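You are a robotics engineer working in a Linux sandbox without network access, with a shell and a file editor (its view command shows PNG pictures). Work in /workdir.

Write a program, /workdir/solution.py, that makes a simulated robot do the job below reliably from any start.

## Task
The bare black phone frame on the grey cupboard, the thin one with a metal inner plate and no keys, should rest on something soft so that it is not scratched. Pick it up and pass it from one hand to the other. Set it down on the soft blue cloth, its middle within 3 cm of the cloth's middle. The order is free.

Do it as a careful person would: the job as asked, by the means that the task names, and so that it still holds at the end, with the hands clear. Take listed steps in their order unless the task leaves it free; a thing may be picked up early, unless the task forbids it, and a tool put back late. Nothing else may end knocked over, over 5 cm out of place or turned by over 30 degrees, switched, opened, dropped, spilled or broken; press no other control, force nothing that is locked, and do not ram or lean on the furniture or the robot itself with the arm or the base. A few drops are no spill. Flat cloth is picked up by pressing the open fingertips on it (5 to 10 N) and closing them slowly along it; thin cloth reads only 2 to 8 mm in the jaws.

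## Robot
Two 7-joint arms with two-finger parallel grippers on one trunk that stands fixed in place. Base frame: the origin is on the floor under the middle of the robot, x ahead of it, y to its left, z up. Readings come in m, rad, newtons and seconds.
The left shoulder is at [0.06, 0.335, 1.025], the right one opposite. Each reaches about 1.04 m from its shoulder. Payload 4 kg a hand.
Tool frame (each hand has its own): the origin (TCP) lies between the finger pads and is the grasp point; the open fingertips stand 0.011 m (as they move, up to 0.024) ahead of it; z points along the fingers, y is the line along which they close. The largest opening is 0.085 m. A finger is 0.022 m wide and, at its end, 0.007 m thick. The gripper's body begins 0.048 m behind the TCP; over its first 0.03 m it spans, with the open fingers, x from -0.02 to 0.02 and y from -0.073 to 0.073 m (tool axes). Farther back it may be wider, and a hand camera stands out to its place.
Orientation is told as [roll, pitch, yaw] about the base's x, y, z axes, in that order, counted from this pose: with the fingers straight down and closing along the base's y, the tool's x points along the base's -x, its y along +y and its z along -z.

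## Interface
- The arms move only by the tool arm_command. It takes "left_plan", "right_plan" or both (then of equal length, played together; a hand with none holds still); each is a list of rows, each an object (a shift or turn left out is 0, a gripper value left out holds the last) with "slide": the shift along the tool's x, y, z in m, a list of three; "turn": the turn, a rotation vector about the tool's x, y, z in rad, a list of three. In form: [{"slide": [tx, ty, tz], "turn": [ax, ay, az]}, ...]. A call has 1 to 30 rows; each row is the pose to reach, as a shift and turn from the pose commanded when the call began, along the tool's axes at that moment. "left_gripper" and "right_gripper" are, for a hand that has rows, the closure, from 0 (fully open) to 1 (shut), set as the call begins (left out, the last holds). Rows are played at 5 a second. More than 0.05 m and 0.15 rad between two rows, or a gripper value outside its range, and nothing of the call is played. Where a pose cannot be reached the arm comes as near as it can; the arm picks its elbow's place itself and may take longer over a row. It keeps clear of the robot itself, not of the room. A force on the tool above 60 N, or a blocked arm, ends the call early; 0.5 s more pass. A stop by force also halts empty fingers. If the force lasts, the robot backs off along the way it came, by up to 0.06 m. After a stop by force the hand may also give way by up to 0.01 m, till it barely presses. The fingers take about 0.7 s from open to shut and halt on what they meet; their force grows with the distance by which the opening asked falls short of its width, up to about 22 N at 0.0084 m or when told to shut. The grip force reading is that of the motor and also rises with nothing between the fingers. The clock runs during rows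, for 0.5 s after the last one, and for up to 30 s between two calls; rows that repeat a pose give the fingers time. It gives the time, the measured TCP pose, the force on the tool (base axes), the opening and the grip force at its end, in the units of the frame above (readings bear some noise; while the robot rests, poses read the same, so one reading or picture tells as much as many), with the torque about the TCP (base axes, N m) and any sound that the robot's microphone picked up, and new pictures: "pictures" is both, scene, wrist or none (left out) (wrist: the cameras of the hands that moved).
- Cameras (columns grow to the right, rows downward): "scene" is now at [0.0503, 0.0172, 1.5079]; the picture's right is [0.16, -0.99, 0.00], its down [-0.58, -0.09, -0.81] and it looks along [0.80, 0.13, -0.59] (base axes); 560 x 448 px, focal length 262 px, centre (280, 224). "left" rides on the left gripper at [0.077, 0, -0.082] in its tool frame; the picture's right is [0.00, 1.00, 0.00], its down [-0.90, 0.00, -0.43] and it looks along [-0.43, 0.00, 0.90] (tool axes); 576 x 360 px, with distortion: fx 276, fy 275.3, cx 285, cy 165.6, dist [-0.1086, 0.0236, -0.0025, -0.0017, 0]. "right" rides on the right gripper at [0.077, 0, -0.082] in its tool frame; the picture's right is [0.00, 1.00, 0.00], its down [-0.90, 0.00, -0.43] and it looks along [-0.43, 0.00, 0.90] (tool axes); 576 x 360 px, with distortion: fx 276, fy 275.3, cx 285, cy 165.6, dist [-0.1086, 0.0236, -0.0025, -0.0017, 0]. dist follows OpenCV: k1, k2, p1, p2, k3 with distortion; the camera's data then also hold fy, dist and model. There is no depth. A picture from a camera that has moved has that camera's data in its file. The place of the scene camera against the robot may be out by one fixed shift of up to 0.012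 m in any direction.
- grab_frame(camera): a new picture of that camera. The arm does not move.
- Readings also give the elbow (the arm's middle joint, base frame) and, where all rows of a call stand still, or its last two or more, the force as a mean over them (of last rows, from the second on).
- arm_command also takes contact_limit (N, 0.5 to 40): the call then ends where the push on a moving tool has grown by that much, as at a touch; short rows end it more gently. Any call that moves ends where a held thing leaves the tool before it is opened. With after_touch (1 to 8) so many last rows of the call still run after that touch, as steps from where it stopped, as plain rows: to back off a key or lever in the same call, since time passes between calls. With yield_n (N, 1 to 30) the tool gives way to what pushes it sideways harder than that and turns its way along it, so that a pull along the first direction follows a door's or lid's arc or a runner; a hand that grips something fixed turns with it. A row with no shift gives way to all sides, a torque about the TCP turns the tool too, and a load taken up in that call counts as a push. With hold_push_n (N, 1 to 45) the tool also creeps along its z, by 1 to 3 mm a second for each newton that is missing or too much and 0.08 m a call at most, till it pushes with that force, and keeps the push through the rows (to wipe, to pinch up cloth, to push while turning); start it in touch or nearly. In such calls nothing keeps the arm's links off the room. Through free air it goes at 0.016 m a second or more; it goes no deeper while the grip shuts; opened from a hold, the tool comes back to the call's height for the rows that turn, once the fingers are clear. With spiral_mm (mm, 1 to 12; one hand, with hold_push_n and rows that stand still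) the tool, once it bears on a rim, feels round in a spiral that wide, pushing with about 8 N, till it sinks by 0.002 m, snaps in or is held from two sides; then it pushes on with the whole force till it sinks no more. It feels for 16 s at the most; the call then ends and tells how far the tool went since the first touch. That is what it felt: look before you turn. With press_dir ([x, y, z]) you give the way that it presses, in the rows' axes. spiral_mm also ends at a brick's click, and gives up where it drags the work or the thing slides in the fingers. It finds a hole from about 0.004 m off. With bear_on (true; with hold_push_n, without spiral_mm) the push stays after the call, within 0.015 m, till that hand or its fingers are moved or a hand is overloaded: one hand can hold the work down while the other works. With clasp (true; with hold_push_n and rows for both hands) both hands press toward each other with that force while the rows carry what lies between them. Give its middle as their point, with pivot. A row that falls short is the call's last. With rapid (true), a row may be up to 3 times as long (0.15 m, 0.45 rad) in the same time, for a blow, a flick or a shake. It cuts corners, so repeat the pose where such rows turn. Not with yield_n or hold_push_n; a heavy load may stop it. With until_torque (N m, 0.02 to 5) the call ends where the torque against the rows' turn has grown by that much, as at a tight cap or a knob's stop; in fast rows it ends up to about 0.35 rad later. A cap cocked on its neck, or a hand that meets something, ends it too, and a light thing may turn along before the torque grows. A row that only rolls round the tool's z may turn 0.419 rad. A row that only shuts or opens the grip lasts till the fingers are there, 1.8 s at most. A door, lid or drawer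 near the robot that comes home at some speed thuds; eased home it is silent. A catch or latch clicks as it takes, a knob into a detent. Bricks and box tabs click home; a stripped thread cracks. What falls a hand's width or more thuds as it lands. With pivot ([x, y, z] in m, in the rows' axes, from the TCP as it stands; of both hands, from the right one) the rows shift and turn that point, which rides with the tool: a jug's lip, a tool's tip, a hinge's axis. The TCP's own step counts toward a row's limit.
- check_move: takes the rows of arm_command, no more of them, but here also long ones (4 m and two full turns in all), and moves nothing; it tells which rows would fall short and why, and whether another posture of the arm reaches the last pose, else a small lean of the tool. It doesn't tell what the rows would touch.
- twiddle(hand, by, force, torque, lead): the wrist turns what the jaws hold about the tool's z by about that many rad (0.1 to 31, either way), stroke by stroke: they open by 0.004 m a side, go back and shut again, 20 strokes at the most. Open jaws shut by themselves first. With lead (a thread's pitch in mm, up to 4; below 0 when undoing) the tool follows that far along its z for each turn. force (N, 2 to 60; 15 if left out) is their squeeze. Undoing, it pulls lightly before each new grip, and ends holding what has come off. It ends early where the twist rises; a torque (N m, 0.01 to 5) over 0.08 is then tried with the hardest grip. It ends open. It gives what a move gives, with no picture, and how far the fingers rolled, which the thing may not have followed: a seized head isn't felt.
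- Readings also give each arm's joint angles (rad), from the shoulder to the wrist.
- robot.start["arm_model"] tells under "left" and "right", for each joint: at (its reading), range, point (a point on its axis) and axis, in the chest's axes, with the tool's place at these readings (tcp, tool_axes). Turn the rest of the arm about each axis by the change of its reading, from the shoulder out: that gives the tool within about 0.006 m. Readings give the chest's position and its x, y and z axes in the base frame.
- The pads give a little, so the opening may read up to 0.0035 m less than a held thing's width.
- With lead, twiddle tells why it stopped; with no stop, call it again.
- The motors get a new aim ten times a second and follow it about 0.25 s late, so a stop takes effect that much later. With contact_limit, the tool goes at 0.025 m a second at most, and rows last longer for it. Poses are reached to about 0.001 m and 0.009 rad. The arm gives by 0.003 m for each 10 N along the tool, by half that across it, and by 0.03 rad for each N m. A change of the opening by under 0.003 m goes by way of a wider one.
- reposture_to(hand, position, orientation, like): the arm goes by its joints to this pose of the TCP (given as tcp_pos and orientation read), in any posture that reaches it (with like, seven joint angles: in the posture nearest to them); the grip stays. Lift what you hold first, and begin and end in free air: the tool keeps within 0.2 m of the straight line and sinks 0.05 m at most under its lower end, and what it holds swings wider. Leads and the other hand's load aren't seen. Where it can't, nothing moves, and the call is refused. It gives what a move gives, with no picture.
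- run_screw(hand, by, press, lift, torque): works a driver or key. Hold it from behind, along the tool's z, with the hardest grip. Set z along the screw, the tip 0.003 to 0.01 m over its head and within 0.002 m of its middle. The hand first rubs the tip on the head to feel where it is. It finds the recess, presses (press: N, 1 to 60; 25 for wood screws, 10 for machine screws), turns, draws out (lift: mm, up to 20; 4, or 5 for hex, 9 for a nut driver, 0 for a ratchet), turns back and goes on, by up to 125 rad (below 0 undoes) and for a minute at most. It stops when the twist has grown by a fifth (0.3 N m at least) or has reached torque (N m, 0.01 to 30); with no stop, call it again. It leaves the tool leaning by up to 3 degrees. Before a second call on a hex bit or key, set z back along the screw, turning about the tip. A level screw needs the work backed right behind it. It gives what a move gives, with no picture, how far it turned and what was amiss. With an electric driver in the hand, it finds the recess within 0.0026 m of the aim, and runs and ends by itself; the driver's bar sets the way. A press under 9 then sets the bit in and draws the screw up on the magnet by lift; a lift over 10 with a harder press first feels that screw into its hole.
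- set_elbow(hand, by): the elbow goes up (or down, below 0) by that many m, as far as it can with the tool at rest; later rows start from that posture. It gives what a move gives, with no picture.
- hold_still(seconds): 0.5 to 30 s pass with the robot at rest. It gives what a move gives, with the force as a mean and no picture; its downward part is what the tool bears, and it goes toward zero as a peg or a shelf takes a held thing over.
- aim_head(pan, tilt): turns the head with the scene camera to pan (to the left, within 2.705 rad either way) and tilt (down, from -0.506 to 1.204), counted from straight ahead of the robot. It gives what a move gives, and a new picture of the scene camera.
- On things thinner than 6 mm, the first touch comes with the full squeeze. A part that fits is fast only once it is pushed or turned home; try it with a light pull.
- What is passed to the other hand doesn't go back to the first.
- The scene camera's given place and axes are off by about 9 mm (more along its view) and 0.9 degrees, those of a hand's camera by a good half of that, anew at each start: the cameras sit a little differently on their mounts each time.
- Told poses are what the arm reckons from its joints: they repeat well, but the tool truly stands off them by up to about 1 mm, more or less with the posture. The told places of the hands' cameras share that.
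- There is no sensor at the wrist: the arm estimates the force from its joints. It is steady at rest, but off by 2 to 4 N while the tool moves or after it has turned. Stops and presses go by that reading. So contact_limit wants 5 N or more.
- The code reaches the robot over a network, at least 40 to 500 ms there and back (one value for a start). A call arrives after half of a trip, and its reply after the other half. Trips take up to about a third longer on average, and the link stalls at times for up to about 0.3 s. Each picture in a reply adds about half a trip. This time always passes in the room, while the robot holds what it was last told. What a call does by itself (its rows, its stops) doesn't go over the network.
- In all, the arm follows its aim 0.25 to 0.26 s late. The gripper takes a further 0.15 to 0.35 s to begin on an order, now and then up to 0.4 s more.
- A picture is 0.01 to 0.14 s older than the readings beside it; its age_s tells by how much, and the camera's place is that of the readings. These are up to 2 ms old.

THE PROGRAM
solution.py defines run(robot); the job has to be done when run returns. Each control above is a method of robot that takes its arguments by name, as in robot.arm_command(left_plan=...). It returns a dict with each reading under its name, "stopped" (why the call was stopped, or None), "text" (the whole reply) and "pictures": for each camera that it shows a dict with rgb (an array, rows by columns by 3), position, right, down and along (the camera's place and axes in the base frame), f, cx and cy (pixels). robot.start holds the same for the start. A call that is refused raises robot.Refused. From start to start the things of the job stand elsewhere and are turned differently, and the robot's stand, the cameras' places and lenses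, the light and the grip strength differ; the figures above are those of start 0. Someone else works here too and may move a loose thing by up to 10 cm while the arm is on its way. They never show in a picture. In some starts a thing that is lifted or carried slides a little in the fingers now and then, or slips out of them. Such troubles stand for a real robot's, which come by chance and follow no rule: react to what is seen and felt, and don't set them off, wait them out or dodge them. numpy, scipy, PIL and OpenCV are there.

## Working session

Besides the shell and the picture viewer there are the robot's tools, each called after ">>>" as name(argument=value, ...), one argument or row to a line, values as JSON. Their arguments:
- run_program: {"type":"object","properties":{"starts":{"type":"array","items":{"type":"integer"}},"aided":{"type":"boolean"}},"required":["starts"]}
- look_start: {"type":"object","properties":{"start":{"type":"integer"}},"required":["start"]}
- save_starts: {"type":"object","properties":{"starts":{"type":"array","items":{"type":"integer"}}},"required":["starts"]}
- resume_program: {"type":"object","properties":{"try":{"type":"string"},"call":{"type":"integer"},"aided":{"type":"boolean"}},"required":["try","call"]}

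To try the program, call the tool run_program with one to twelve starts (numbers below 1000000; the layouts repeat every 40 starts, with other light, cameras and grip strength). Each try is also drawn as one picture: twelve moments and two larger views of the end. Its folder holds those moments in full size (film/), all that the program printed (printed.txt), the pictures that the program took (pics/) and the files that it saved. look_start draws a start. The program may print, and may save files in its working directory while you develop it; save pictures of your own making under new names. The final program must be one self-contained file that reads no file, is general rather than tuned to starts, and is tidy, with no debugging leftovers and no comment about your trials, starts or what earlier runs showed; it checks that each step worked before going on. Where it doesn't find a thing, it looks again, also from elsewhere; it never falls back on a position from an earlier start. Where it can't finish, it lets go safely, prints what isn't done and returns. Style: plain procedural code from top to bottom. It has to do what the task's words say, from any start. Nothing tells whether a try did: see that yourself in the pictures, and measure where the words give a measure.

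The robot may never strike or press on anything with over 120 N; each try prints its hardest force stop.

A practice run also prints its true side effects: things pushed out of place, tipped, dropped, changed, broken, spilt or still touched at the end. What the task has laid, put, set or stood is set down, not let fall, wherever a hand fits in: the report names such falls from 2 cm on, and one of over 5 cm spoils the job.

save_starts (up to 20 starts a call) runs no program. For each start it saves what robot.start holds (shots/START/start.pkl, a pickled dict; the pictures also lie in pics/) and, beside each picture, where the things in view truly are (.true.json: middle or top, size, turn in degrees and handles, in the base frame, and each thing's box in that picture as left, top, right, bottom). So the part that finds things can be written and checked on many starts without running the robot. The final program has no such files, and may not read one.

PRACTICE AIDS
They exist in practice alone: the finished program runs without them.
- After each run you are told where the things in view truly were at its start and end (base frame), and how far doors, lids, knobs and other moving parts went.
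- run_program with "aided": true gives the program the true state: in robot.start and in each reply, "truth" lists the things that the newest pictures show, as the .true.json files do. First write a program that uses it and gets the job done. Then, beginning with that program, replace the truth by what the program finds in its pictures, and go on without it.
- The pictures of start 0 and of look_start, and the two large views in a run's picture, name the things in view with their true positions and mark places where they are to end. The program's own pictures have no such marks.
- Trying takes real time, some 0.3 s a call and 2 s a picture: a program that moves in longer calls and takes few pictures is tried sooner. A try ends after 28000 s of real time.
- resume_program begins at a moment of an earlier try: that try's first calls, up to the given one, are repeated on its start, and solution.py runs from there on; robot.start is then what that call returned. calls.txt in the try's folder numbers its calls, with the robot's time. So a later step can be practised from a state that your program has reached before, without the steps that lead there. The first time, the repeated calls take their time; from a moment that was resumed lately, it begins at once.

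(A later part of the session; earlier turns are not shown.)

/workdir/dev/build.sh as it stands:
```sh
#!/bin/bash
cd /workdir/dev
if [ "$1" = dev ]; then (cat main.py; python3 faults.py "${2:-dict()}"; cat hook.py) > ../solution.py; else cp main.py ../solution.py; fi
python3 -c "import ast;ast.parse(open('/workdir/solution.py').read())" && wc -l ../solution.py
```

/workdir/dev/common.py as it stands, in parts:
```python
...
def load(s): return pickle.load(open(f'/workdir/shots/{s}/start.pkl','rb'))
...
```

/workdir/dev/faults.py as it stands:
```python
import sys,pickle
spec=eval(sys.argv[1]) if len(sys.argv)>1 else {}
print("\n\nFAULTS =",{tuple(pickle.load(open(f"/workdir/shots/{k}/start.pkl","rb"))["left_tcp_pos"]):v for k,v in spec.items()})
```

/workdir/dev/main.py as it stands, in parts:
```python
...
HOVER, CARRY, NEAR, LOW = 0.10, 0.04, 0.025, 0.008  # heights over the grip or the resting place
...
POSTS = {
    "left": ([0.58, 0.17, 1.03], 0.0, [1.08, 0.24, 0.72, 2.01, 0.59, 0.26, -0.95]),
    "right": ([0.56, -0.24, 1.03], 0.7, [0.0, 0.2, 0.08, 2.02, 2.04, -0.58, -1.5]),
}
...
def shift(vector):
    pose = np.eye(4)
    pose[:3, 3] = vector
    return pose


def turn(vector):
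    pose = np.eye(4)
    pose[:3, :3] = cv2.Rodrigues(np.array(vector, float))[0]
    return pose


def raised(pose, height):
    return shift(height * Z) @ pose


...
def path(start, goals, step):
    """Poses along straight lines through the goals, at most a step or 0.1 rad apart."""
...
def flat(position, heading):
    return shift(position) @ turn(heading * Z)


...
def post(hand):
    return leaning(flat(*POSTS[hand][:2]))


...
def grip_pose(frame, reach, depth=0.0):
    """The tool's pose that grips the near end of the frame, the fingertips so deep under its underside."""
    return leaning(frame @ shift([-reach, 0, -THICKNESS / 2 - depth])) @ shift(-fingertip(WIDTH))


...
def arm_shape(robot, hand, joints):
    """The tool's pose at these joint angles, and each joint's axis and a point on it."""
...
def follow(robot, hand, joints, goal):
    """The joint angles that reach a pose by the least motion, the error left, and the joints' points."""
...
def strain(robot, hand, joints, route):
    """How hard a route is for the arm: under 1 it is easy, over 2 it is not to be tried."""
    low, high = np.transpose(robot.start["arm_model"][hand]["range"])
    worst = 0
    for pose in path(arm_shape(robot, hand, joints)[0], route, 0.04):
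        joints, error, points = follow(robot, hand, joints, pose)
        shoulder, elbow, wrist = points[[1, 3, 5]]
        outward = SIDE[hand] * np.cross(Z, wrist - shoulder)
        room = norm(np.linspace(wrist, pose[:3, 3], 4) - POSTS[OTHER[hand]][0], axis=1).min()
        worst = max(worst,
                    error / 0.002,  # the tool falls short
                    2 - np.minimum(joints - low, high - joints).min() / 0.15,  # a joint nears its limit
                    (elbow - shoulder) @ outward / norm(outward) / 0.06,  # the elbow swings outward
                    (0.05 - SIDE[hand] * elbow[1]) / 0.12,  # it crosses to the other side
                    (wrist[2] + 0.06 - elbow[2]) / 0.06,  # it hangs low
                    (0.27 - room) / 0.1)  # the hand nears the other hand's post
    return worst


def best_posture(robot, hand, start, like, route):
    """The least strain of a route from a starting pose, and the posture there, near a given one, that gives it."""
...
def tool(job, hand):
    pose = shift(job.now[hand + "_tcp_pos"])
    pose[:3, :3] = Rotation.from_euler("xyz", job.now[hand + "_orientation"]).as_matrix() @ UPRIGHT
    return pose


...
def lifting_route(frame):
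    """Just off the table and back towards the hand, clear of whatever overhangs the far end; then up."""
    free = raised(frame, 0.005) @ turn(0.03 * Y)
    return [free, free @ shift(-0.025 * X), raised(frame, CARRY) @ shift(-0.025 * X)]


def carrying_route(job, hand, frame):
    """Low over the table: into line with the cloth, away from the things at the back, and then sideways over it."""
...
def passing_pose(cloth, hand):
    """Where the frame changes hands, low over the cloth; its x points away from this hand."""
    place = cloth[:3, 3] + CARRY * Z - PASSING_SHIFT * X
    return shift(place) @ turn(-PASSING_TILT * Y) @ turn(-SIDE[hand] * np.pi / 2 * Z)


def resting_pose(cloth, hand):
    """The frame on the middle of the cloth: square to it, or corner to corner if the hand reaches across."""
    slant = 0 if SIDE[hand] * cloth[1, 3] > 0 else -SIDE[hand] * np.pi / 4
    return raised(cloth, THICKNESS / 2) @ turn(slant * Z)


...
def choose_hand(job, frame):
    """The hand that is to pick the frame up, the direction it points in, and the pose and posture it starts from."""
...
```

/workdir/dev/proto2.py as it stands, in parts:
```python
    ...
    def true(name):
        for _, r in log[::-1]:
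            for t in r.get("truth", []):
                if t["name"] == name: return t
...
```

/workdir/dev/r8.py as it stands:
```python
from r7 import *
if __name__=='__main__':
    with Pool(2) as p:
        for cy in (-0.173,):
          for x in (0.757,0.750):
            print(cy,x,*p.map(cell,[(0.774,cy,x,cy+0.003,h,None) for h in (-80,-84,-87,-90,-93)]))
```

```bash
cd /workdir/dev && python3 - <<'E'
import pickle,numpy as np
from main import *
st=pickle.load(open('/workdir/shots/39/start.pkl','rb')); robot=SimpleNamespace(start=st)
log=pickle.load(open('/workdir/runs/017_start39/log.pkl','rb'))
prev=None
for i,(t,n,r) in enumerate(log[:75]):
    if 'left_elbow' in r:
        j=np.array(r['left_joint angles'])
        if prev is not None and np.abs(j-prev).max()>0.03:
            job=SimpleNamespace(now=r); goal=tool(job,'left'); jj=prev
            for p in path(arm_shape(robot,'left',prev)[0],[goal],0.02): jj,e,pts=follow(robot,'left',jj,p)
            print(i+1,t[-22:],n[:6],r['left_tcp_pos'],np.round(j,2).tolist(),'el',np.round(r['left_elbow'],2).tolist(),'| pred',np.round(jj,2).tolist(),np.round(pts[3],2).tolist())
        prev=j
E
```

```text
3 _to_posts>take_posture repost [0.5799, 0.17, 1.0301] [1.07, 0.24, 0.72, 2.01, 0.57, 0.27, -0.93] el [0.12, 0.24, 1.43] | pred [-0.33, 0.41, -1.08, 1.97, 1.39, 0.76, 4.69] [0.21, 0.39, 1.41]
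10 pick_up>line_up>move arm_co [0.6828, -0.0178, 0.9194] [1.02, 0.79, 0.55, 1.51, 0.38, 0.32, -1.06] el [0.22, 0.07, 1.32] | pred [1.02, 0.79, 0.54, 1.51, 0.39, 0.33, -1.08] [0.22, 0.08, 1.32]
12 pick_up>line_up>move arm_co [0.6812, -0.0132, 0.8452] [1.06, 0.93, 0.62, 1.57, 0.35, 0.15, -1.14] el [0.23, 0.04, 1.27] | pred [1.06, 0.93, 0.62, 1.57, 0.36, 0.15, -1.15] [0.23, 0.04, 1.27]
14 pick_up>line_up>move arm_co [0.722, 0.073, 0.9204] [0.8, 0.74, 0.47, 1.59, 0.39, 0.19, -0.91] el [0.26, 0.13, 1.33] | pred [0.79, 0.73, 0.45, 1.59, 0.44, 0.19, -0.94] [0.26, 0.13, 1.33]
16 pick_up>line_up>move arm_co [0.7217, 0.0738, 0.8455] [0.85, 0.89, 0.55, 1.64, 0.35, 0.01, -0.96] el [0.28, 0.09, 1.29] | pred [0.85, 0.89, 0.55, 1.64, 0.36, 0.01, -0.98] [0.28, 0.09, 1.29]
18 pick_up>line_up>move arm_co [0.7213, 0.0734, 0.8286] [0.85, 0.92, 0.56, 1.65, 0.34, -0.03, -0.97] el [0.29, 0.08, 1.28] | pred [0.85, 0.92, 0.56, 1.64, 0.34, -0.03, -0.97] [0.29, 0.08, 1.28]
25 pick_up>move arm_co [0.6961, 0.0735, 0.8584] [0.9, 0.84, 0.58, 1.71, 0.33, 0.0, -0.95] el [0.26, 0.09, 1.3] | pred [0.9, 0.83, 0.58, 1.72, 0.34, 0.0, -0.96] [0.26, 0.09, 1.3]
28 carry>move arm_co [0.6703, 0.0739, 0.8619] [0.96, 0.81, 0.62, 1.78, 0.31, -0.01, -0.95] el [0.24, 0.08, 1.31] | pred [0.96, 0.8, 0.62, 1.79, 0.32, -0.01, -0.95] [0.24, 0.08, 1.31]
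30 carry>move arm_co [0.6704, 0.0134, 0.8581] [0.8, 0.79, 0.47, 1.82, 0.68, -0.34, -0.74] el [0.28, 0.12, 1.32] | pred [0.78, 0.79, 0.45, 1.82, 0.66, -0.34, -0.72] [0.28, 0.12, 1.32]
32 o_safely>withdraw>move arm_co [0.6693, 0.0131, 0.9241] [0.67, 0.63, 0.26, 1.78, 0.83, -0.13, -0.79] el [0.26, 0.18, 1.36] | pred [0.67, 0.63, 0.27, 1.78, 0.85, -0.14, -0.82] [0.26, 0.18, 1.36]
34 o_safely>withdraw>move arm_co [0.5795, 0.1701, 1.0299] [1.03, 0.23, 0.66, 2.02, 0.66, 0.26, -1.02] el [0.12, 0.25, 1.43] | pred [1.04, 0.23, 0.67, 2.02, 0.65, 0.26, -1.01] [0.12, 0.25, 1.43]
38 pick_up>line_up>move arm_co [0.6699, 0.0149, 0.9214] [0.46, 0.63, -0.02, 1.74, 0.67, -0.01, -0.65] el [0.28, 0.22, 1.37] | pred [0.46, 0.63, -0.02, 1.73, 0.69, -0.01, -0.67] [0.28, 0.23, 1.36]
40 pick_up>line_up>move arm_co [0.6686, 0.0159, 0.8446] [0.59, 0.78, 0.2, 1.79, 0.56, -0.25, -0.62] el [0.31, 0.17, 1.32] | pred [0.6, 0.78, 0.21, 1.79, 0.59, -0.25, -0.65] [0.31, 0.17, 1.32]
42 pick_up>line_up>move arm_co [0.6683, 0.0152, 0.8281] [0.64, 0.81, 0.26, 1.8, 0.58, -0.29, -0.66] el [0.31, 0.15, 1.31] | pred [0.62, 0.81, 0.23, 1.79, 0.54, -0.28, -0.61] [0.31, 0.16, 1.31]
49 pick_up>move arm_co [0.6462, 0.0272, 0.8585] [0.64, 0.72, 0.25, 1.88, 0.57, -0.28, -0.63] el [0.29, 0.17, 1.34] | pred [0.64, 0.72, 0.26, 1.88, 0.58, -0.28, -0.64] [0.29, 0.17, 1.34]
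52 carry>move arm_co [0.6778, 0.0268, 0.8604] [0.52, 0.74, 0.12, 1.76, 0.66, -0.16, -0.66] el [0.31, 0.19, 1.33] | pred [0.52, 0.74, 0.13, 1.76, 0.67, -0.16, -0.67] [0.31, 0.19, 1.33]
54 carry>move arm_co [0.6863, -0.0472, 0.8577] [-0.06, 1.04, -0.83, 1.54, 1.46, 0.18, -0.39] el [0.42, 0.36, 1.24] | pred [-0.05, 1.03, -0.8, 1.54, 1.43, 0.16, -0.38] [0.42, 0.36, 1.25]
56 carry>move arm_co [0.7011, -0.12, 0.8594] [-0.06, 1.44, -1.42, 1.13, 1.16, 0.7, 0.77] el [0.48, 0.37, 1.09] | pred [-0.06, 1.42, -1.39, 1.13, 1.12, 0.68, 0.79] [0.47, 0.37, 1.09]
69 ass_over>withdraw>move arm_co [0.7018, -0.1185, 0.9246] [-0.06, 1.36, -1.49, 1.08, 1.1, 0.81, 0.8] el [0.47, 0.36, 1.12] | pred [-0.06, 1.35, -1.48, 1.08, 1.09, 0.81, 0.8] [0.47, 0.36, 1.12]
71 >withdraw>take_posture repost [0.5801, 0.1696, 1.03] [1.06, 0.24, 0.7, 2.01, 0.6, 0.26, -0.96] el [0.12, 0.24, 1.43] | pred [-0.29, 0.37, -1.0, 1.97, 1.38, 0.71, -1.59] [0.2, 0.38, 1.42]
```

```bash
cd /workdir/dev && python3 - <<'E'
import pickle,glob,numpy as np
from main import *
for d in sorted(glob.glob('/workdir/runs/01[0-7]_*')):
    try: log=pickle.load(open(d+'/log.pkl','rb'))
    except: continue
    out=[]
    for t,n,r in log:
        if t=='carry>move' and 'left_elbow' in r and r['left_gripper_width']>0.05 and r['left_gripper_width']<0.072:
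            T=tool(SimpleNamespace(now=r),'left'); 
            out.append('%2.0f/%+.2f/%.2f'%(np.degrees(np.arcsin(-T[2,2])),r['left_joint angles'][5],r['left_elbow'][1]))
    print(d[-11:],' '.join(out))
E
```

```text
/010_start0 46/-0.11/0.10 41/-0.52/0.17 43/-0.90/0.17
/010_start1 45/-0.12/0.16 41/-0.34/0.26 43/-0.89/0.21
/010_start5 46/-0.01/0.07 45/-0.02/0.07 41/-0.55/0.12 39/-0.99/0.14
/010_start7 45/-0.29/0.15 40/-0.73/0.18 42/-1.06/0.19
011_start10 46/+0.03/0.08 42/-0.47/0.17 44/-0.92/0.18
011_start11 45/+0.07/0.06 41/-0.47/0.12 42/-0.93/0.14
011_start12 45/+0.00/0.06 41/-0.43/0.14 42/-0.89/0.16
011_start13 46/+0.15/0.08 41/-0.18/0.20 43/+0.83/0.33
011_start14 45/-0.18/0.12 46/-0.26/0.22 42/-0.35/0.28 41/-0.77/0.23
011_start15 46/-0.08/0.06 41/-0.72/0.09 41/-1.09/0.12
/011_start2 45/-0.14/0.11 41/-0.57/0.17 43/-0.95/0.17
/011_start3 45/-0.08/0.09 40/-0.65/0.15 42/-1.07/0.18
/011_start4 45/+0.21/0.04 41/-0.39/0.13 42/-0.88/0.16
/011_start6 46/-0.14/0.19 41/-0.34/0.30 40/-0.95/0.26
/011_start8 45/-0.08/0.08 40/-0.61/0.15 42/-0.99/0.16
/011_start9 46/-0.12/0.07 41/-0.67/0.09 43/-0.99/0.10
012_start16 45/+0.17/0.03 41/-0.59/0.07 42/-1.01/0.10
012_start17 42/+0.15/0.01 37/-0.66/0.07 39/-1.09/0.12
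012_start18 46/-0.11/0.16 41/-0.43/0.26 43/-0.95/0.24
012_start19 45/+0.01/0.04 40/-0.70/0.08 42/-1.09/0.11
012_start20 46/-0.36/0.16 41/-0.74/0.19 42/-0.98/0.18
012_start21 45/+0.13/0.08 41/-0.31/0.20 43/-0.94/0.21
012_start22 46/-0.11/0.10 41/-0.58/0.15 43/-0.97/0.16
012_start23 46/-0.03/0.13 41/-0.36/0.25 43/-0.92/0.25
012_start24 45/-0.24/0.15 41/-0.56/0.22 42/-0.93/0.21
012_start25 45/+0.21/0.06 41/-0.13/0.23 43/+0.85/0.34
012_start26 46/+0.06/0.11 41/-0.34/0.24 43/-0.94/0.24
012_start27 45/-0.39/0.15 42/-0.75/0.18 40/-1.04/0.18
013_start28 45/+0.00/0.10 41/-0.41/0.23 42/-0.98/0.23
013_start29 45/-0.32/0.11 41/-0.78/0.15 42/-1.06/0.15
013_start32 45/-0.05/0.12 40/-0.39/0.22 42/-0.93/0.21
013_start33 46/+0.00/0.08 42/-0.41/0.16 43/-0.87/0.16
013_start34 45/-0.22/0.13 41/-0.60/0.17 41/-0.97/0.17
013_start35 46/-0.01/0.09 46/-0.01/0.09 42/-0.54/0.14 43/-0.98/0.16
013_start37 45/-0.19/0.12 41/-0.69/0.17
013_start38 45/-0.22/0.13 41/-0.62/0.19
014_start13 43/+0.23/0.04 39/-0.30/0.16 41/-0.92/0.18
014_start25 46/+0.09/0.09 41/-0.33/0.19 43/-0.91/0.18
014_start28 45/-0.02/0.12 41/-0.47/0.22 41/-1.01/0.23 45/+1.11/0.35 43/+0.80/0.37 42/+0.68/0.38
014_start33 46/+0.25/0.04 41/-0.36/0.13 43/-0.88/0.16
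014_start36 45/-0.15/0.07 46/-0.35/0.17 42/-0.57/0.20 43/-0.82/0.18
014_start37 45/-0.04/0.08 41/-0.56/0.19 45/+0.44/0.45 44/+0.51/0.43 43/+0.58/0.42
014_start39 45/+0.09/0.06 41/-0.40/0.15 48/+0.21/0.32 45/+0.33/0.35 44/+0.57/0.34
015_start13 45/+0.13/0.08 41/-0.24/0.20 43/-0.84/0.19
015_start16 45/+0.14/0.03 41/-0.62/0.06 43/-1.02/0.09
015_start25 45/+0.09/0.08 41/-0.24/0.20 43/-0.80/0.20 44/+1.23/0.26 43/+0.75/0.31 42/+0.61/0.31
015_start30 42/+0.16/0.04 38/-0.41/0.14 36/-0.98/0.18
015_start31 45/-0.23/0.08 41/-0.72/0.08 42/-1.00/0.09
016_start13 45/+0.14/0.07 47/-0.41/0.18 44/-0.58/0.18 43/-0.77/0.17
016_start16 45/+0.19/0.03 41/-0.60/0.06 43/-1.02/0.09 45/-1.29/0.12 43/-1.10/0.09 42/-1.04/0.09
016_start28 45/-0.13/0.16 41/-0.44/0.26
016_start36 43/-0.07/0.04 39/-0.78/0.08 38/-1.15/0.12 45/-1.09/0.21 44/-0.82/0.20 37/-0.82/0.22
016_start37 45/-0.20/0.12 41/-0.70/0.17
016_start39 46/+0.06/0.07
017_start13 46/+0.13/0.08 41/-0.26/0.19 43/-0.82/0.18
017_start28 45/-0.11/0.14 40/-0.54/0.22 48/-0.70/0.24 45/-0.78/0.23 44/-0.89/0.22
017_start37 45/-0.10/0.10 41/-0.61/0.18 45/-0.87/0.25 43/-0.85/0.24 42/-0.87/0.23
017_start39 46/-0.01/0.08 46/-0.16/0.19 43/+0.18/0.36 43/+0.70/0.37
```

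```bash
cd /workdir/dev && cat > mc.py <<'E'
import os; os.environ['OMP_NUM_THREADS']='1'; os.environ['OPENBLAS_NUM_THREADS']='1'
import sys,pickle,json,glob,importlib,numpy as np
from multiprocessing import Pool
M=importlib.import_module(sys.argv[1]); globals().update(vars(M)); __name__='__main__'
cv2.setNumThreads(1)
def layout(s):
    t=[]
    for f in glob.glob('/workdir/shots/%d/pics/*.true.json'%s):
        x=json.load(open(f)); t+= x if isinstance(x,list) else x['things']
    g=lambda n:[x for x in t if x['name']==n][0]
    c=lambda x: x.get('centre') or x.get('middle')
    return c(g('phone frame')),c(g('wiping cloth'))
def sim(robot,hand,j,route,cl):
    worst=-9
    for p in path(arm_shape(robot,hand,j)[0],route,0.025):
        j,e,pts=follow(robot,hand,j,p); el=pts[3]-[cl[0]-0.674,cl[1]+0.173,0]
        worst=max(worst,min(el[1]-0.37,el[0]-0.38))
    return worst,j
def one(s):
    robot=SimpleNamespace(start=pickle.load(open('/workdir/shots/%d/start.pkl'%s,'rb')))
    f,cl=layout(s); rng=np.random.default_rng(s)
    job=SimpleNamespace(robot=robot,cloth=flat([cl[0],cl[1],0.805],0),taker=None,reach=0.05)
    frame=flat([f[0],f[1],0.803],0)
    hand,d,st,j=choose_hand(job,frame); res=[]
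    for k in range(int(sys.argv[2])):
        while True:
            a,r=rng.uniform(0,6.28),rng.uniform(0.04,0.1)*(k%2); p=np.array(f[:2])+r*np.array([np.cos(a),np.sin(a)])
            if p[0]>cl[0]-0.01 and p[1]>cl[1]+0.11 or not r: break
        ly=flat([*p,0.803],rng.normal(0,0.02)); slide=turn(rng.choice([0,0,rng.uniform(-0.12,0.03)])*Y)
        pre=[grip_pose(raised(frame,HOVER),0.05),grip_pose(raised(frame,NEAR),0.05)] if r else []
        up=lifting_route(ly)
        route=pre+[grip_pose(q,0.05) for q in [raised(ly,HOVER),ly]+up]+[grip_pose(q@slide,0.05) for q in carrying_route(job,hand,up[-1])]
        w,jj=sim(robot,hand,j,route,cl); res.append((w,jj[5]))
    res=np.array(res)
    return '%2d %s %s j0 %.2f worst %+.3f median %+.3f flips %d danger %d'%(s,np.round(f[:2],2),np.round(cl[:2],2),j[0],res[:,0].max(),np.median(res[:,0]),(res[:,1]>0).sum(),(res[:,0]>-0.02).sum()),res
with Pool(2) as p: out=p.map(one,range(40))
for o,res in out:
    if (res[:,1]>0).any() or res[:,0].max()>-0.05: print(o)
R=np.concatenate([r for _,r in out]); print(len(R),'flips',(R[:,1]>0).sum(),'danger',(R[:,0]>-0.02).sum(),'worst',R[:,0].max())
E
time python3 mc.py main 16
```

```text
13 [0.77 0.04] [ 0.77 -0.17] j0 1.08 worst -0.010 median -0.158 flips 1 danger 1
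640 flips 1 danger 1 worst -0.009676430066203445
real	0m10.680s
user	0m20.759s
sys	0m0.099s
```

```bash
cd /workdir/dev && cat > rp.py <<'E'
import pickle,sys,numpy as np
from main import *
for name in sys.argv[1:]:
  s=int(name.split('start')[1])
  st=pickle.load(open('/workdir/shots/%d/start.pkl'%s,'rb')); robot=SimpleNamespace(start=st)
  log=pickle.load(open('/workdir/runs/%s/log.pkl'%name,'rb')); prev=None; print(name)
  for i,(t,n,r) in enumerate(log):
    if t.startswith('pass_over'): break
    if 'left_elbow' in r:
        j=np.array(r['left_joint angles'])
        if prev is not None and np.abs(j-prev).max()>0.05 and i>2:
            goal=tool(SimpleNamespace(now=r),'left'); jj=prev
            for p in path(arm_shape(robot,'left',prev)[0],[goal],0.02): jj,e,pts=follow(robot,'left',jj,p)
            print(i+1,t[-14:],np.round(r['left_tcp_pos'],2),np.round(j,2).tolist(),'el',np.round(r['left_elbow'],2).tolist(),'| pred',np.round(jj,2).tolist())
        prev=j
E
python3 rp.py 011_start13 012_start25
```

```text
011_start13
10 p>line_up>move [0.72 0.03 0.92] [0.88, 0.78, 0.49, 1.52, 0.38, 0.25, -0.98] el [0.26, 0.11, 1.32] | pred [0.87, 0.78, 0.49, 1.52, 0.39, 0.25, -0.99]
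12 p>line_up>move [0.71 0.04 0.84] [0.93, 0.92, 0.58, 1.58, 0.35, 0.08, -1.05] el [0.27, 0.06, 1.27] | pred [0.93, 0.92, 0.58, 1.58, 0.36, 0.08, -1.06]
21 pick_up>move [0.69 0.04 0.86] [0.98, 0.87, 0.61, 1.66, 0.33, 0.07, -1.03] el [0.24, 0.07, 1.29] | pred [0.98, 0.87, 0.61, 1.66, 0.34, 0.07, -1.04]
24 carry>move [0.72 0.04 0.86] [0.89, 0.88, 0.53, 1.54, 0.34, 0.15, -0.98] el [0.27, 0.08, 1.29] | pred [0.89, 0.88, 0.53, 1.54, 0.35, 0.15, -0.99]
26 carry>move [ 0.73 -0.03  0.86] [0.41, 0.88, -0.02, 1.51, 1.09, -0.18, -0.67] el [0.36, 0.2, 1.29] | pred [0.38, 0.89, -0.07, 1.51, 1.04, -0.16, -0.6]
28 carry>move [ 0.77 -0.12  0.86] [0.04, 1.49, -1.47, 0.77, 1.0, 0.83, 1.07] el [0.48, 0.33, 1.07] | pred [0.36, 1.17, 0.03, 0.8, 2.2, -0.83, -1.26]
012_start25
10 p>line_up>move [ 0.79 -0.01  0.91] [0.75, 0.94, 0.37, 1.13, 0.3, 0.46, -0.86] el [0.31, 0.1, 1.27] | pred [0.75, 0.94, 0.36, 1.13, 0.31, 0.46, -0.87]
12 p>line_up>move [ 0.79 -0.01  0.84] [0.79, 1.04, 0.43, 1.18, 0.3, 0.33, -0.94] el [0.32, 0.08, 1.23] | pred [0.79, 1.04, 0.43, 1.18, 0.31, 0.33, -0.95]
14 p>line_up>move [ 0.79 -0.01  0.83] [0.79, 1.06, 0.44, 1.21, 0.3, 0.27, -0.95] el [0.32, 0.07, 1.23] | pred [0.79, 1.06, 0.44, 1.21, 0.3, 0.27, -0.95]
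21 pick_up>move [ 0.76 -0.01  0.86] [0.84, 0.98, 0.46, 1.3, 0.3, 0.28, -0.95] el [0.3, 0.07, 1.26] | pred [0.83, 0.98, 0.46, 1.3, 0.31, 0.28, -0.95]
24 carry>move [ 0.71 -0.01  0.86] [0.96, 0.92, 0.55, 1.47, 0.29, 0.21, -1.0] el [0.26, 0.06, 1.28] | pred [0.96, 0.92, 0.55, 1.47, 0.3, 0.21, -1.01]
26 carry>move [ 0.73 -0.06  0.86] [0.32, 0.91, -0.2, 1.48, 1.13, -0.13, -0.59] el [0.38, 0.23, 1.28] | pred [0.32, 0.91, -0.2, 1.48, 1.12, -0.13, -0.58]
28 carry>move [ 0.76 -0.11  0.86] [0.01, 1.49, -1.48, 0.8, 0.99, 0.85, 1.06] el [0.48, 0.34, 1.07] | pred [0.01, 1.5, -1.51, 0.8, 1.03, 0.86, 1.05]
```

```bash
cd /workdir/dev && cat > rate.py <<'E'
import os; os.environ['OMP_NUM_THREADS']='1'; os.environ['OPENBLAS_NUM_THREADS']='1'
from reachmap import *
def rates(j,route):
    w=0; el=[]
    for p in path(arm_shape(robot,'left',j)[0],route,0.04):
        jn,e,pts=follow(robot,'left',j,p); w=max(w,np.abs(jn-j).max()); j=jn; el.append(pts[3][1])
    return w,j[5],min(el)
def case(cx,cy,x,y,h):
    job=SimpleNamespace(robot=robot,cloth=flat([cx,cy,0.805],0),taker=None,reach=0.05)
    ly=flat([x,y,0.803],np.radians(h))
    route=[grip_pose(p,0.05) for p in [raised(ly,HOVER),ly]+lifting_route(ly)+carrying_route(job,'left',ly)]
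    j=follow(robot,'left',np.array(POSTS['left'][2]),post('left'))[0]; out=[]
    js=[j]
    for k in range(4): js.append(follow(robot,'left',js[-1]+0.15*np.array([1,0,1,0,0,0,0]),post('left'))[0])
    for k in range(2): js.insert(0,follow(robot,'left',js[0]-0.15*np.array([1,0,1,0,0,0,0]),post('left'))[0])
    for j in js:
        w,j6,e=rates(j,route); out.append('%.2f%s s%.1f y%+.2f'%(w,'F' if j6>0 else ' ',strain(robot,'left',j,route),e))
    print((cx,cy,x,y,h),' | '.join(out))
for c in [(.774,-.173,.769,.038,0),(.774,-.173,.84,-.01,0),(.724,-.173,.716,-.026,-30),(.674,-.173,.672,-.024,0),(.674,-.173,.77,.1,0),(.674,-.123,.773,.05,0),(.674,-.073,.67,.15,0),(.674,-.073,.77,.25,0),(.724,-.073,.72,.15,0),(.724,-.173,.8,.05,0),(.774,-.073,.82,.16,0),(.774,-.123,.8,.1,0)]: case(*c)
E
python3 rate.py
```

```text
(0.774, -0.173, 0.769, 0.038, 0) 0.12  s0.0 y+0.06 | 0.15  s0.0 y+0.05 | 0.21  s0.2 y+0.05 | 0.34  s0.8 y+0.05 | 0.48F s3.1 y+0.05 | 0.37F s3.2 y+0.05 | 0.30F s3.1 y+0.05
(0.774, -0.173, 0.84, -0.01, 0) 0.16  s0.4 y+0.07 | 0.25  s0.4 y+0.06 | 0.43  s1.0 y+0.06 | 0.40F s3.1 y+0.05 | 0.34F s3.1 y+0.05 | 0.31F s3.1 y+0.05 | 0.27F s3.0 y+0.05
(0.724, -0.173, 0.716, -0.026, -30) 0.21  s0.7 y+0.14 | 0.41  s1.5 y+0.15 | 0.30F s3.4 y+0.16 | 0.23F s3.4 y+0.16 | 0.20F s3.3 y+0.17 | 0.18F s3.3 y+0.17 | 0.19F s3.2 y+0.18
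(0.674, -0.173, 0.672, -0.024, 0) 0.12  s0.5 y+0.01 | 0.11  s0.5 y+0.00 | 0.10  s0.5 y+0.00 | 0.10  s0.5 y+0.00 | 0.11  s0.5 y-0.00 | 0.13  s0.5 y-0.00 | 0.14  s0.5 y-0.00
(0.674, -0.173, 0.77, 0.1, 0) 0.11  s0.4 y+0.05 | 0.11  s0.4 y+0.06 | 0.11  s0.4 y+0.07 | 0.11  s0.4 y+0.07 | 0.12  s0.4 y+0.07 | 0.13  s0.4 y+0.07 | 0.14  s0.4 y+0.08
(0.674, -0.123, 0.773, 0.05, 0) 0.12  s0.1 y+0.04 | 0.12  s0.1 y+0.05 | 0.11  s0.1 y+0.05 | 0.11  s0.1 y+0.05 | 0.11  s0.1 y+0.05 | 0.11  s0.1 y+0.05 | 0.12  s0.1 y+0.05
(0.674, -0.073, 0.67, 0.15, 0) 0.14  s0.2 y+0.02 | 0.13  s0.1 y+0.04 | 0.13  s0.0 y+0.05 | 0.12  s0.0 y+0.06 | 0.12  s0.0 y+0.07 | 0.12  s0.0 y+0.07 | 0.11  s0.0 y+0.08
(0.674, -0.073, 0.77, 0.25, 0) 0.13  s0.0 y+0.16 | 0.15  s0.0 y+0.17 | 0.17  s0.0 y+0.18 | 0.19  s0.0 y+0.19 | 0.21  s0.0 y+0.19 | 0.22  s0.0 y+0.20 | 0.23  s0.0 y+0.21
(0.724, -0.073, 0.72, 0.15, 0) 0.11  s0.0 y+0.06 | 0.10  s0.0 y+0.07 | 0.10  s0.0 y+0.08 | 0.10  s0.0 y+0.09 | 0.11  s0.0 y+0.09 | 0.13  s0.0 y+0.10 | 0.14  s0.0 y+0.10
(0.724, -0.173, 0.8, 0.05, 0) 0.12  s0.2 y+0.06 | 0.12  s0.2 y+0.06 | 0.12  s0.2 y+0.06 | 0.14  s0.2 y+0.06 | 0.16  s0.2 y+0.06 | 0.20  s0.2 y+0.06 | 0.24  s0.4 y+0.06
(0.774, -0.073, 0.82, 0.16, 0) 0.11  s0.0 y+0.14 | 0.12  s0.0 y+0.14 | 0.14  s0.0 y+0.14 | 0.17  s0.2 y+0.15 | 0.22  s0.7 y+0.15 | 0.29  s1.1 y+0.15 | 0.43  s1.6 y+0.15
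(0.774, -0.123, 0.8, 0.1, 0) 0.12  s0.0 y+0.09 | 0.13  s0.0 y+0.10 | 0.16  s0.0 y+0.10 | 0.21  s0.3 y+0.10 | 0.27  s0.7 y+0.10 | 0.39  s1.3 y+0.10 | 0.44F s3.4 y+0.10
```

```bash
cd /workdir/dev && python3 - <<'E'
s=open('main.py').read()
def rep(a,b):
    global s
    assert s.count(a)==1,(s.count(a),a)
    s=s.replace(a,b)
rep('''        joints, error, points = follow(robot, hand, joints, pose)
        shoulder,''','''        before = joints
        joints, error, points = follow(robot, hand, joints, pose)
        shoulder,''')
rep('''                    (elbow - shoulder) @ outward''','''                    np.abs(joints - before).max() / 0.2,  # a joint races, as it does near a straight wrist
                    (elbow - shoulder) @ outward''')
open('main.py','w').write(s)
E
sed -i 's/^    if (res\[:,1\]>0).any() or res\[:,0\].max()>-0.05: print(o)/    if (res[:,1]>0).any() or res[:,0].max()>-0.08 or "j0 1.08" not in o: print(o)/' mc.py
python3 mc.py main 24; python3 r7.py; cat > tk.py <<'E'
from reachmap import *
import main_v1
for cx in (.674,.724,.774):
  for cy in (-.073,-.123,-.173):
    cloth=flat([cx,cy,.805],0); o=[]
    for taker in ('right','left'):
        passing, resting = passing_pose(cloth, taker), resting_pose(cloth, taker)
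        route = [grip_pose(p,0.05) for p in [passing @ shift(0.06 * Z), passing, raised(resting, CARRY), resting, raised(resting, HOVER)]]
        c,j=best_posture(robot,taker,post(taker),POSTS[taker][2],route); c1,j1=main_v1.best_posture(robot,taker,route)
        o.append('%s %.2f j0 %.2f (was %.2f %.2f)'%(taker,c,j[0],c1,j1[0]))
    print(cx,cy,*o)
E
OMP_NUM_THREADS=1 python3 tk.py
```

```text
 1 [0.83 0.18] [ 0.77 -0.12] j0 1.02 worst -0.138 median -0.191 flips 0 danger 0
 6 [0.84 0.15] [ 0.77 -0.07] j0 1.02 worst -0.177 median -0.253 flips 0 danger 0
13 [0.77 0.04] [ 0.77 -0.17] j0 0.95 worst -0.188 median -0.217 flips 0 danger 0
18 [0.8  0.19] [ 0.77 -0.07] j0 1.02 worst -0.173 median -0.239 flips 0 danger 0
23 [0.84 0.14] [ 0.77 -0.07] j0 1.02 worst -0.188 median -0.250 flips 0 danger 0
24 [0.83 0.19] [ 0.72 -0.07] j0 1.02 worst -0.165 median -0.243 flips 0 danger 0
25 [ 0.84 -0.01] [ 0.77 -0.17] j0 0.87 worst -0.182 median -0.216 flips 0 danger 0
26 [0.78 0.08] [ 0.77 -0.07] j0 1.02 worst -0.255 median -0.265 flips 0 danger 0
30 [ 0.88 -0.01] [ 0.77 -0.17] j0 0.95 worst -0.178 median -0.192 flips 0 danger 0
32 [0.83 0.18] [ 0.77 -0.12] j0 1.02 worst -0.120 median -0.199 flips 0 danger 0
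38 [0.81 0.22] [ 0.72 -0.07] j0 1.02 worst -0.160 median -0.223 flips 0 danger 0
960 flips 0 danger 0 worst -0.1203728901321694
0.674 -0.073 lp 0.6e    lp 0.7e    lp 0.9o    lp 1.3o    lX 0.6e    lX 0.5e    lX 0.7r    lX 0.7r    lX 0.7r    lX 1.1o   
0.724 -0.123 lp 0.6e    lp 0.7e    lp 1.2o    lX 0.7e    lX 0.5r    lX 0.5r    lX 0.6r    lX 0.6r    lX 0.8o    rp 0.7o!  
0.774 -0.073 lp 0.6e    lp 1.0o    lX 0.6e    lX 0.7e    lX 0.4e    lX 0.5e    lX 0.6l    lX 0.9l    rp 1.3o!   rp 1.0o!  
0.674 -0.173 lp 0.5r    lp 0.5r    lp 0.8r    lX 0.7r    lX 0.7r    lX 0.8r    lX 0.9r    lX 1.0r    lX 1.0r    lX 1.3o   
0.724 -0.173 lp 0.7r    lp 0.6r    lp 1.1o    lX 0.6r    lX 0.5r    lX 0.5r    lX 0.6r    lX 0.7r    lX 0.9l    rp 0.8o!  
0.774 -0.173 lp 0.6e    lp 1.0o    lX 0.7e    lX 0.7e    lX 0.4r    lX 0.4r    lX 1.0l    rX 0.9o!   rp 1.4o!   rp 1.1o!  
0.674 -0.073 right 0.69 j0 0.44 (was 0.23 0.07) left 1.02 j0 0.67 (was 0.27 0.87)
0.674 -0.123 right 0.69 j0 0.65 (was 0.66 -0.06) left 1.10 j0 0.67 (was 0.68 0.87)
0.674 -0.173 right 0.67 j0 0.80 (was 0.54 -0.06) left 1.12 j0 0.67 (was 1.08 0.56)
0.724 -0.073 right 0.70 j0 0.32 (was 0.24 0.07) left 0.94 j0 0.56 (was 0.66 0.87)
0.724 -0.123 right 0.69 j0 0.55 (was 0.69 -0.06) left 0.99 j0 0.67 (was 0.48 0.87)
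0.724 -0.173 right 0.68 j0 0.74 (was 0.59 -0.06) left 0.94 j0 0.67 (was 0.94 0.56)
0.774 -0.073 right 0.65 j0 0.32 (was 0.27 0.07) left 0.76 j0 0.56 (was 0.57 0.77)
0.774 -0.123 right 0.69 j0 0.32 (was 0.68 -0.06) left 0.73 j0 0.56 (was 0.58 0.77)
0.774 -0.173 right 0.71 j0 0.55 (was 0.60 -0.06) left 0.81 j0 0.67 (was 0.67 0.67)
```

```bash
cd /workdir/dev && cat > tk2.py <<'E'
from reachmap import *
for cx,cy in ((.674,-.073),(.674,-.173),(.724,-.123),(.774,-.073),(.774,-.173)):
    cloth=flat([cx,cy,.805],0); taker='right'
    passing, resting = passing_pose(cloth, taker), resting_pose(cloth, taker)
    route = [grip_pose(p,0.05) for p in [passing @ shift(0.06 * Z), passing, raised(resting, CARRY), resting, raised(resting, HOVER)]]
    for j in (follow(robot,taker,np.array(POSTS[taker][2]),post(taker))[0],best_posture(robot,taker,post(taker),POSTS[taker][2],route)[1]):
        j0=j; R=[];E=[arm_shape(robot,taker,j)[2][3]]
        for p in path(arm_shape(robot,taker,j)[0],route,0.04):
            jn,e,pts=follow(robot,taker,j,p); R.append((np.abs(jn-j).max(),np.abs(jn-j).argmax(),jn[5])); j=jn; E.append(pts[3])
        k=int(np.argmax([r[0] for r in R])); E=np.array(E)
        print(cx,cy,np.round(j0,1),'max rate %.2f at step %d/%d joint %d j6 %.2f'%(R[k][0],k,len(R),R[k][1],R[k][2]),'elbow y %.2f..%.2f start %.2f'%(E[:,1].min(),E[:,1].max(),E[0,1]))
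E
OMP_NUM_THREADS=1 python3 tk2.py
```

```text
0.674 -0.073 [-0.1  0.2  0.1  2.   2.  -0.7 -1.5] max rate 0.23 at step 17/33 joint 4 j6 -0.45 elbow y -0.36..-0.07 start -0.34
0.674 -0.073 [ 0.4  0.2  0.7  2.   1.9 -0.8 -1.4] max rate 0.14 at step 0/33 joint 6 j6 -0.86 elbow y -0.29..-0.04 start -0.29
0.674 -0.173 [-0.1  0.2  0.1  2.   2.  -0.7 -1.5] max rate 0.20 at step 19/33 joint 4 j6 -0.53 elbow y -0.41..-0.16 start -0.34
0.674 -0.173 [ 0.8  0.4  1.3  2.   1.8 -1.1 -1.3] max rate 0.13 at step 0/33 joint 6 j6 -1.13 elbow y -0.26..-0.06 start -0.22
0.724 -0.123 [-0.1  0.2  0.1  2.   2.  -0.7 -1.5] max rate 0.23 at step 18/33 joint 4 j6 -0.42 elbow y -0.38..-0.11 start -0.34
0.724 -0.123 [ 0.6  0.3  0.9  2.   1.9 -0.9 -1.4] max rate 0.14 at step 0/33 joint 6 j6 -0.94 elbow y -0.28..-0.07 start -0.28
0.774 -0.073 [-0.1  0.2  0.1  2.   2.  -0.7 -1.5] max rate 0.28 at step 19/33 joint 4 j6 -0.28 elbow y -0.36..-0.07 start -0.34
0.774 -0.073 [ 0.3  0.2  0.6  2.   2.  -0.8 -1.4] max rate 0.13 at step 0/33 joint 6 j6 -0.83 elbow y -0.31..-0.07 start -0.31
0.774 -0.173 [-0.1  0.2  0.1  2.   2.  -0.7 -1.5] max rate 0.23 at step 20/33 joint 4 j6 -0.35 elbow y -0.40..-0.15 start -0.34
0.774 -0.173 [ 0.6  0.3  0.9  2.   1.9 -0.9 -1.4] max rate 0.14 at step 0/33 joint 6 j6 -0.96 elbow y -0.31..-0.11 start -0.28
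```

```bash
cd /workdir/dev && cat > sw.py <<'E'
from reachmap import *
import glob
new=follow(robot,'right',np.array([0.55,0.3,0.9,2.0,1.9,-0.92,-1.4]),post('right'))[0]; print(np.round(new,2))
old=follow(robot,'right',np.array(POSTS['right'][2]),post('right'))[0]
for name,tg in (('old',old),('new',new)):
    T=[];E=[];W=[]
    for f in sorted(glob.glob('/workdir/runs/01[0-3]_*/log.pkl')):
        log=pickle.load(open(f,'rb')); j0=np.array(log[1][2]['right_joint angles'])
        for s in np.linspace(0,1,15):
            p,_,pts=arm_shape(robot,'right',j0+s*(tg-j0)); T.append(p[:3,3]);E.append(pts[3]);W.append(pts[5])
    for n,A in (('tcp',T),('elbow',E),('wrist',W)): print(name,n,np.round(np.min(A,0),2),np.round(np.max(A,0),2))
for tg in ([0.8,0.4,1.3,2,1.8,-1.1,-1.3],[0.3,0.2,0.6,2,2,-0.8,-1.4]):
    tg=follow(robot,'right',np.array(tg),post('right'))[0]
    print('deviation',max(norm(arm_shape(robot,'right',new+s*(tg-new))[0][:3,3]-POSTS['right'][0]) for s in np.linspace(0,1,11)))
E
OMP_NUM_THREADS=1 python3 sw.py
```

```text
[ 0.58  0.26  0.9   2.03  1.89 -0.87 -1.35]
old tcp [ 0.42 -0.45  1.03] [ 0.69 -0.22  1.13]
old elbow [ 0.11 -0.46  1.39] [ 0.22 -0.2   1.44]
old wrist [ 0.39 -0.38  1.25] [ 0.44 -0.22  1.36]
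new tcp [ 0.42 -0.45  0.99] [ 0.7  -0.22  1.15]
new elbow [ 0.11 -0.46  1.39] [ 0.23 -0.2   1.44]
new wrist [ 0.39 -0.38  1.22] [ 0.46 -0.21  1.36]
deviation 0.0051890729399499905
deviation 0.0018467979729895636
```

```bash
cd /workdir/dev && sed -i 's/0.7, \[0.0, 0.2, 0.08, 2.02, 2.04, -0.58, -1.5\])/0.7, [0.58, 0.26, 0.9, 2.03, 1.89, -0.87, -1.35])/' main.py && grep -n '"right": (\[' main.py && sed -i 's/; c1,j1=main_v1.*$//; s/ (was %.2f %.2f)//; s/,c1,j1\[0\]//' tk.py && OMP_NUM_THREADS=1 python3 tk.py && python3 r7.py && python3 r8.py && cd .. && dev/build.sh dev '{13:[("pass_over>carry>move",1,0)], 39:[("carry>move",2,0.7)], 33:[("pass_over>withdraw>move",1,0)], 31:[("lay_down>carry>move",1,0.3)], 17:[("carry>move",3,0.4)]}'
```

```text
35:    "right": ([0.56, -0.24, 1.03], 0.7, [0.58, 0.26, 0.9, 2.03, 1.89, -0.87, -1.35]),
0.674 -0.073 right 0.67 j0 0.58 left 1.02 j0 0.67
0.674 -0.123 right 0.68 j0 0.68 left 1.10 j0 0.67
0.674 -0.173 right 0.69 j0 0.76 left 1.12 j0 0.67
0.724 -0.073 right 0.65 j0 0.58 left 0.94 j0 0.56
0.724 -0.123 right 0.69 j0 0.58 left 0.99 j0 0.67
0.724 -0.173 right 0.70 j0 0.68 left 0.94 j0 0.67
0.774 -0.073 right 0.65 j0 0.58 left 0.76 j0 0.56
0.774 -0.123 right 0.66 j0 0.58 left 0.73 j0 0.56
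0.774 -0.173 right 0.72 j0 0.47 left 0.81 j0 0.67
0.674 -0.073 lp 0.6e    lp 0.7e    lp 0.9o    lp 1.3o    lX 0.6e    lX 0.5e    lX 0.7r    lX 0.7r    lX 0.7r    lX 1.1o   
0.724 -0.123 lp 0.6e    lp 0.7e    lp 1.2o    lX 0.7e    lX 0.5r    lX 0.5r    lX 0.6r    lX 0.6r    lX 0.8o    rp 0.7o!  
0.774 -0.073 lp 0.6e    lp 1.0o    lX 0.6e    lX 0.7e    lX 0.4e    lX 0.5e    lX 0.6l    lX 0.9l    rp 1.3o!   rp 1.0o!  
0.674 -0.173 lp 0.5r    lp 0.5r    lp 0.8r    lX 0.7r    lX 0.7r    lX 0.8r    lX 0.9r    lX 1.0r    lX 1.0r    lX 1.3o   
0.724 -0.173 lp 0.7r    lp 0.6r    lp 1.1o    lX 0.6r    lX 0.5r    lX 0.5r    lX 0.6r    lX 0.7r    lX 0.9l    rp 0.8o!  
0.774 -0.173 lp 0.6e    lp 1.0o    lX 0.7e    lX 0.7e    lX 0.4r    lX 0.4r    lX 1.0l    rX 0.9o!   rp 1.4o!   rp 1.1o!  
-0.173 0.757 lX 0.5l    lX 0.9l    lX 1.4l    rX 0.9l!   rp 1.4o!  
-0.173 0.75 lX 0.5r    lX 0.7l    lX 1.2l    rX 0.8l!   rp 1.3o!  
766 ../solution.py
```

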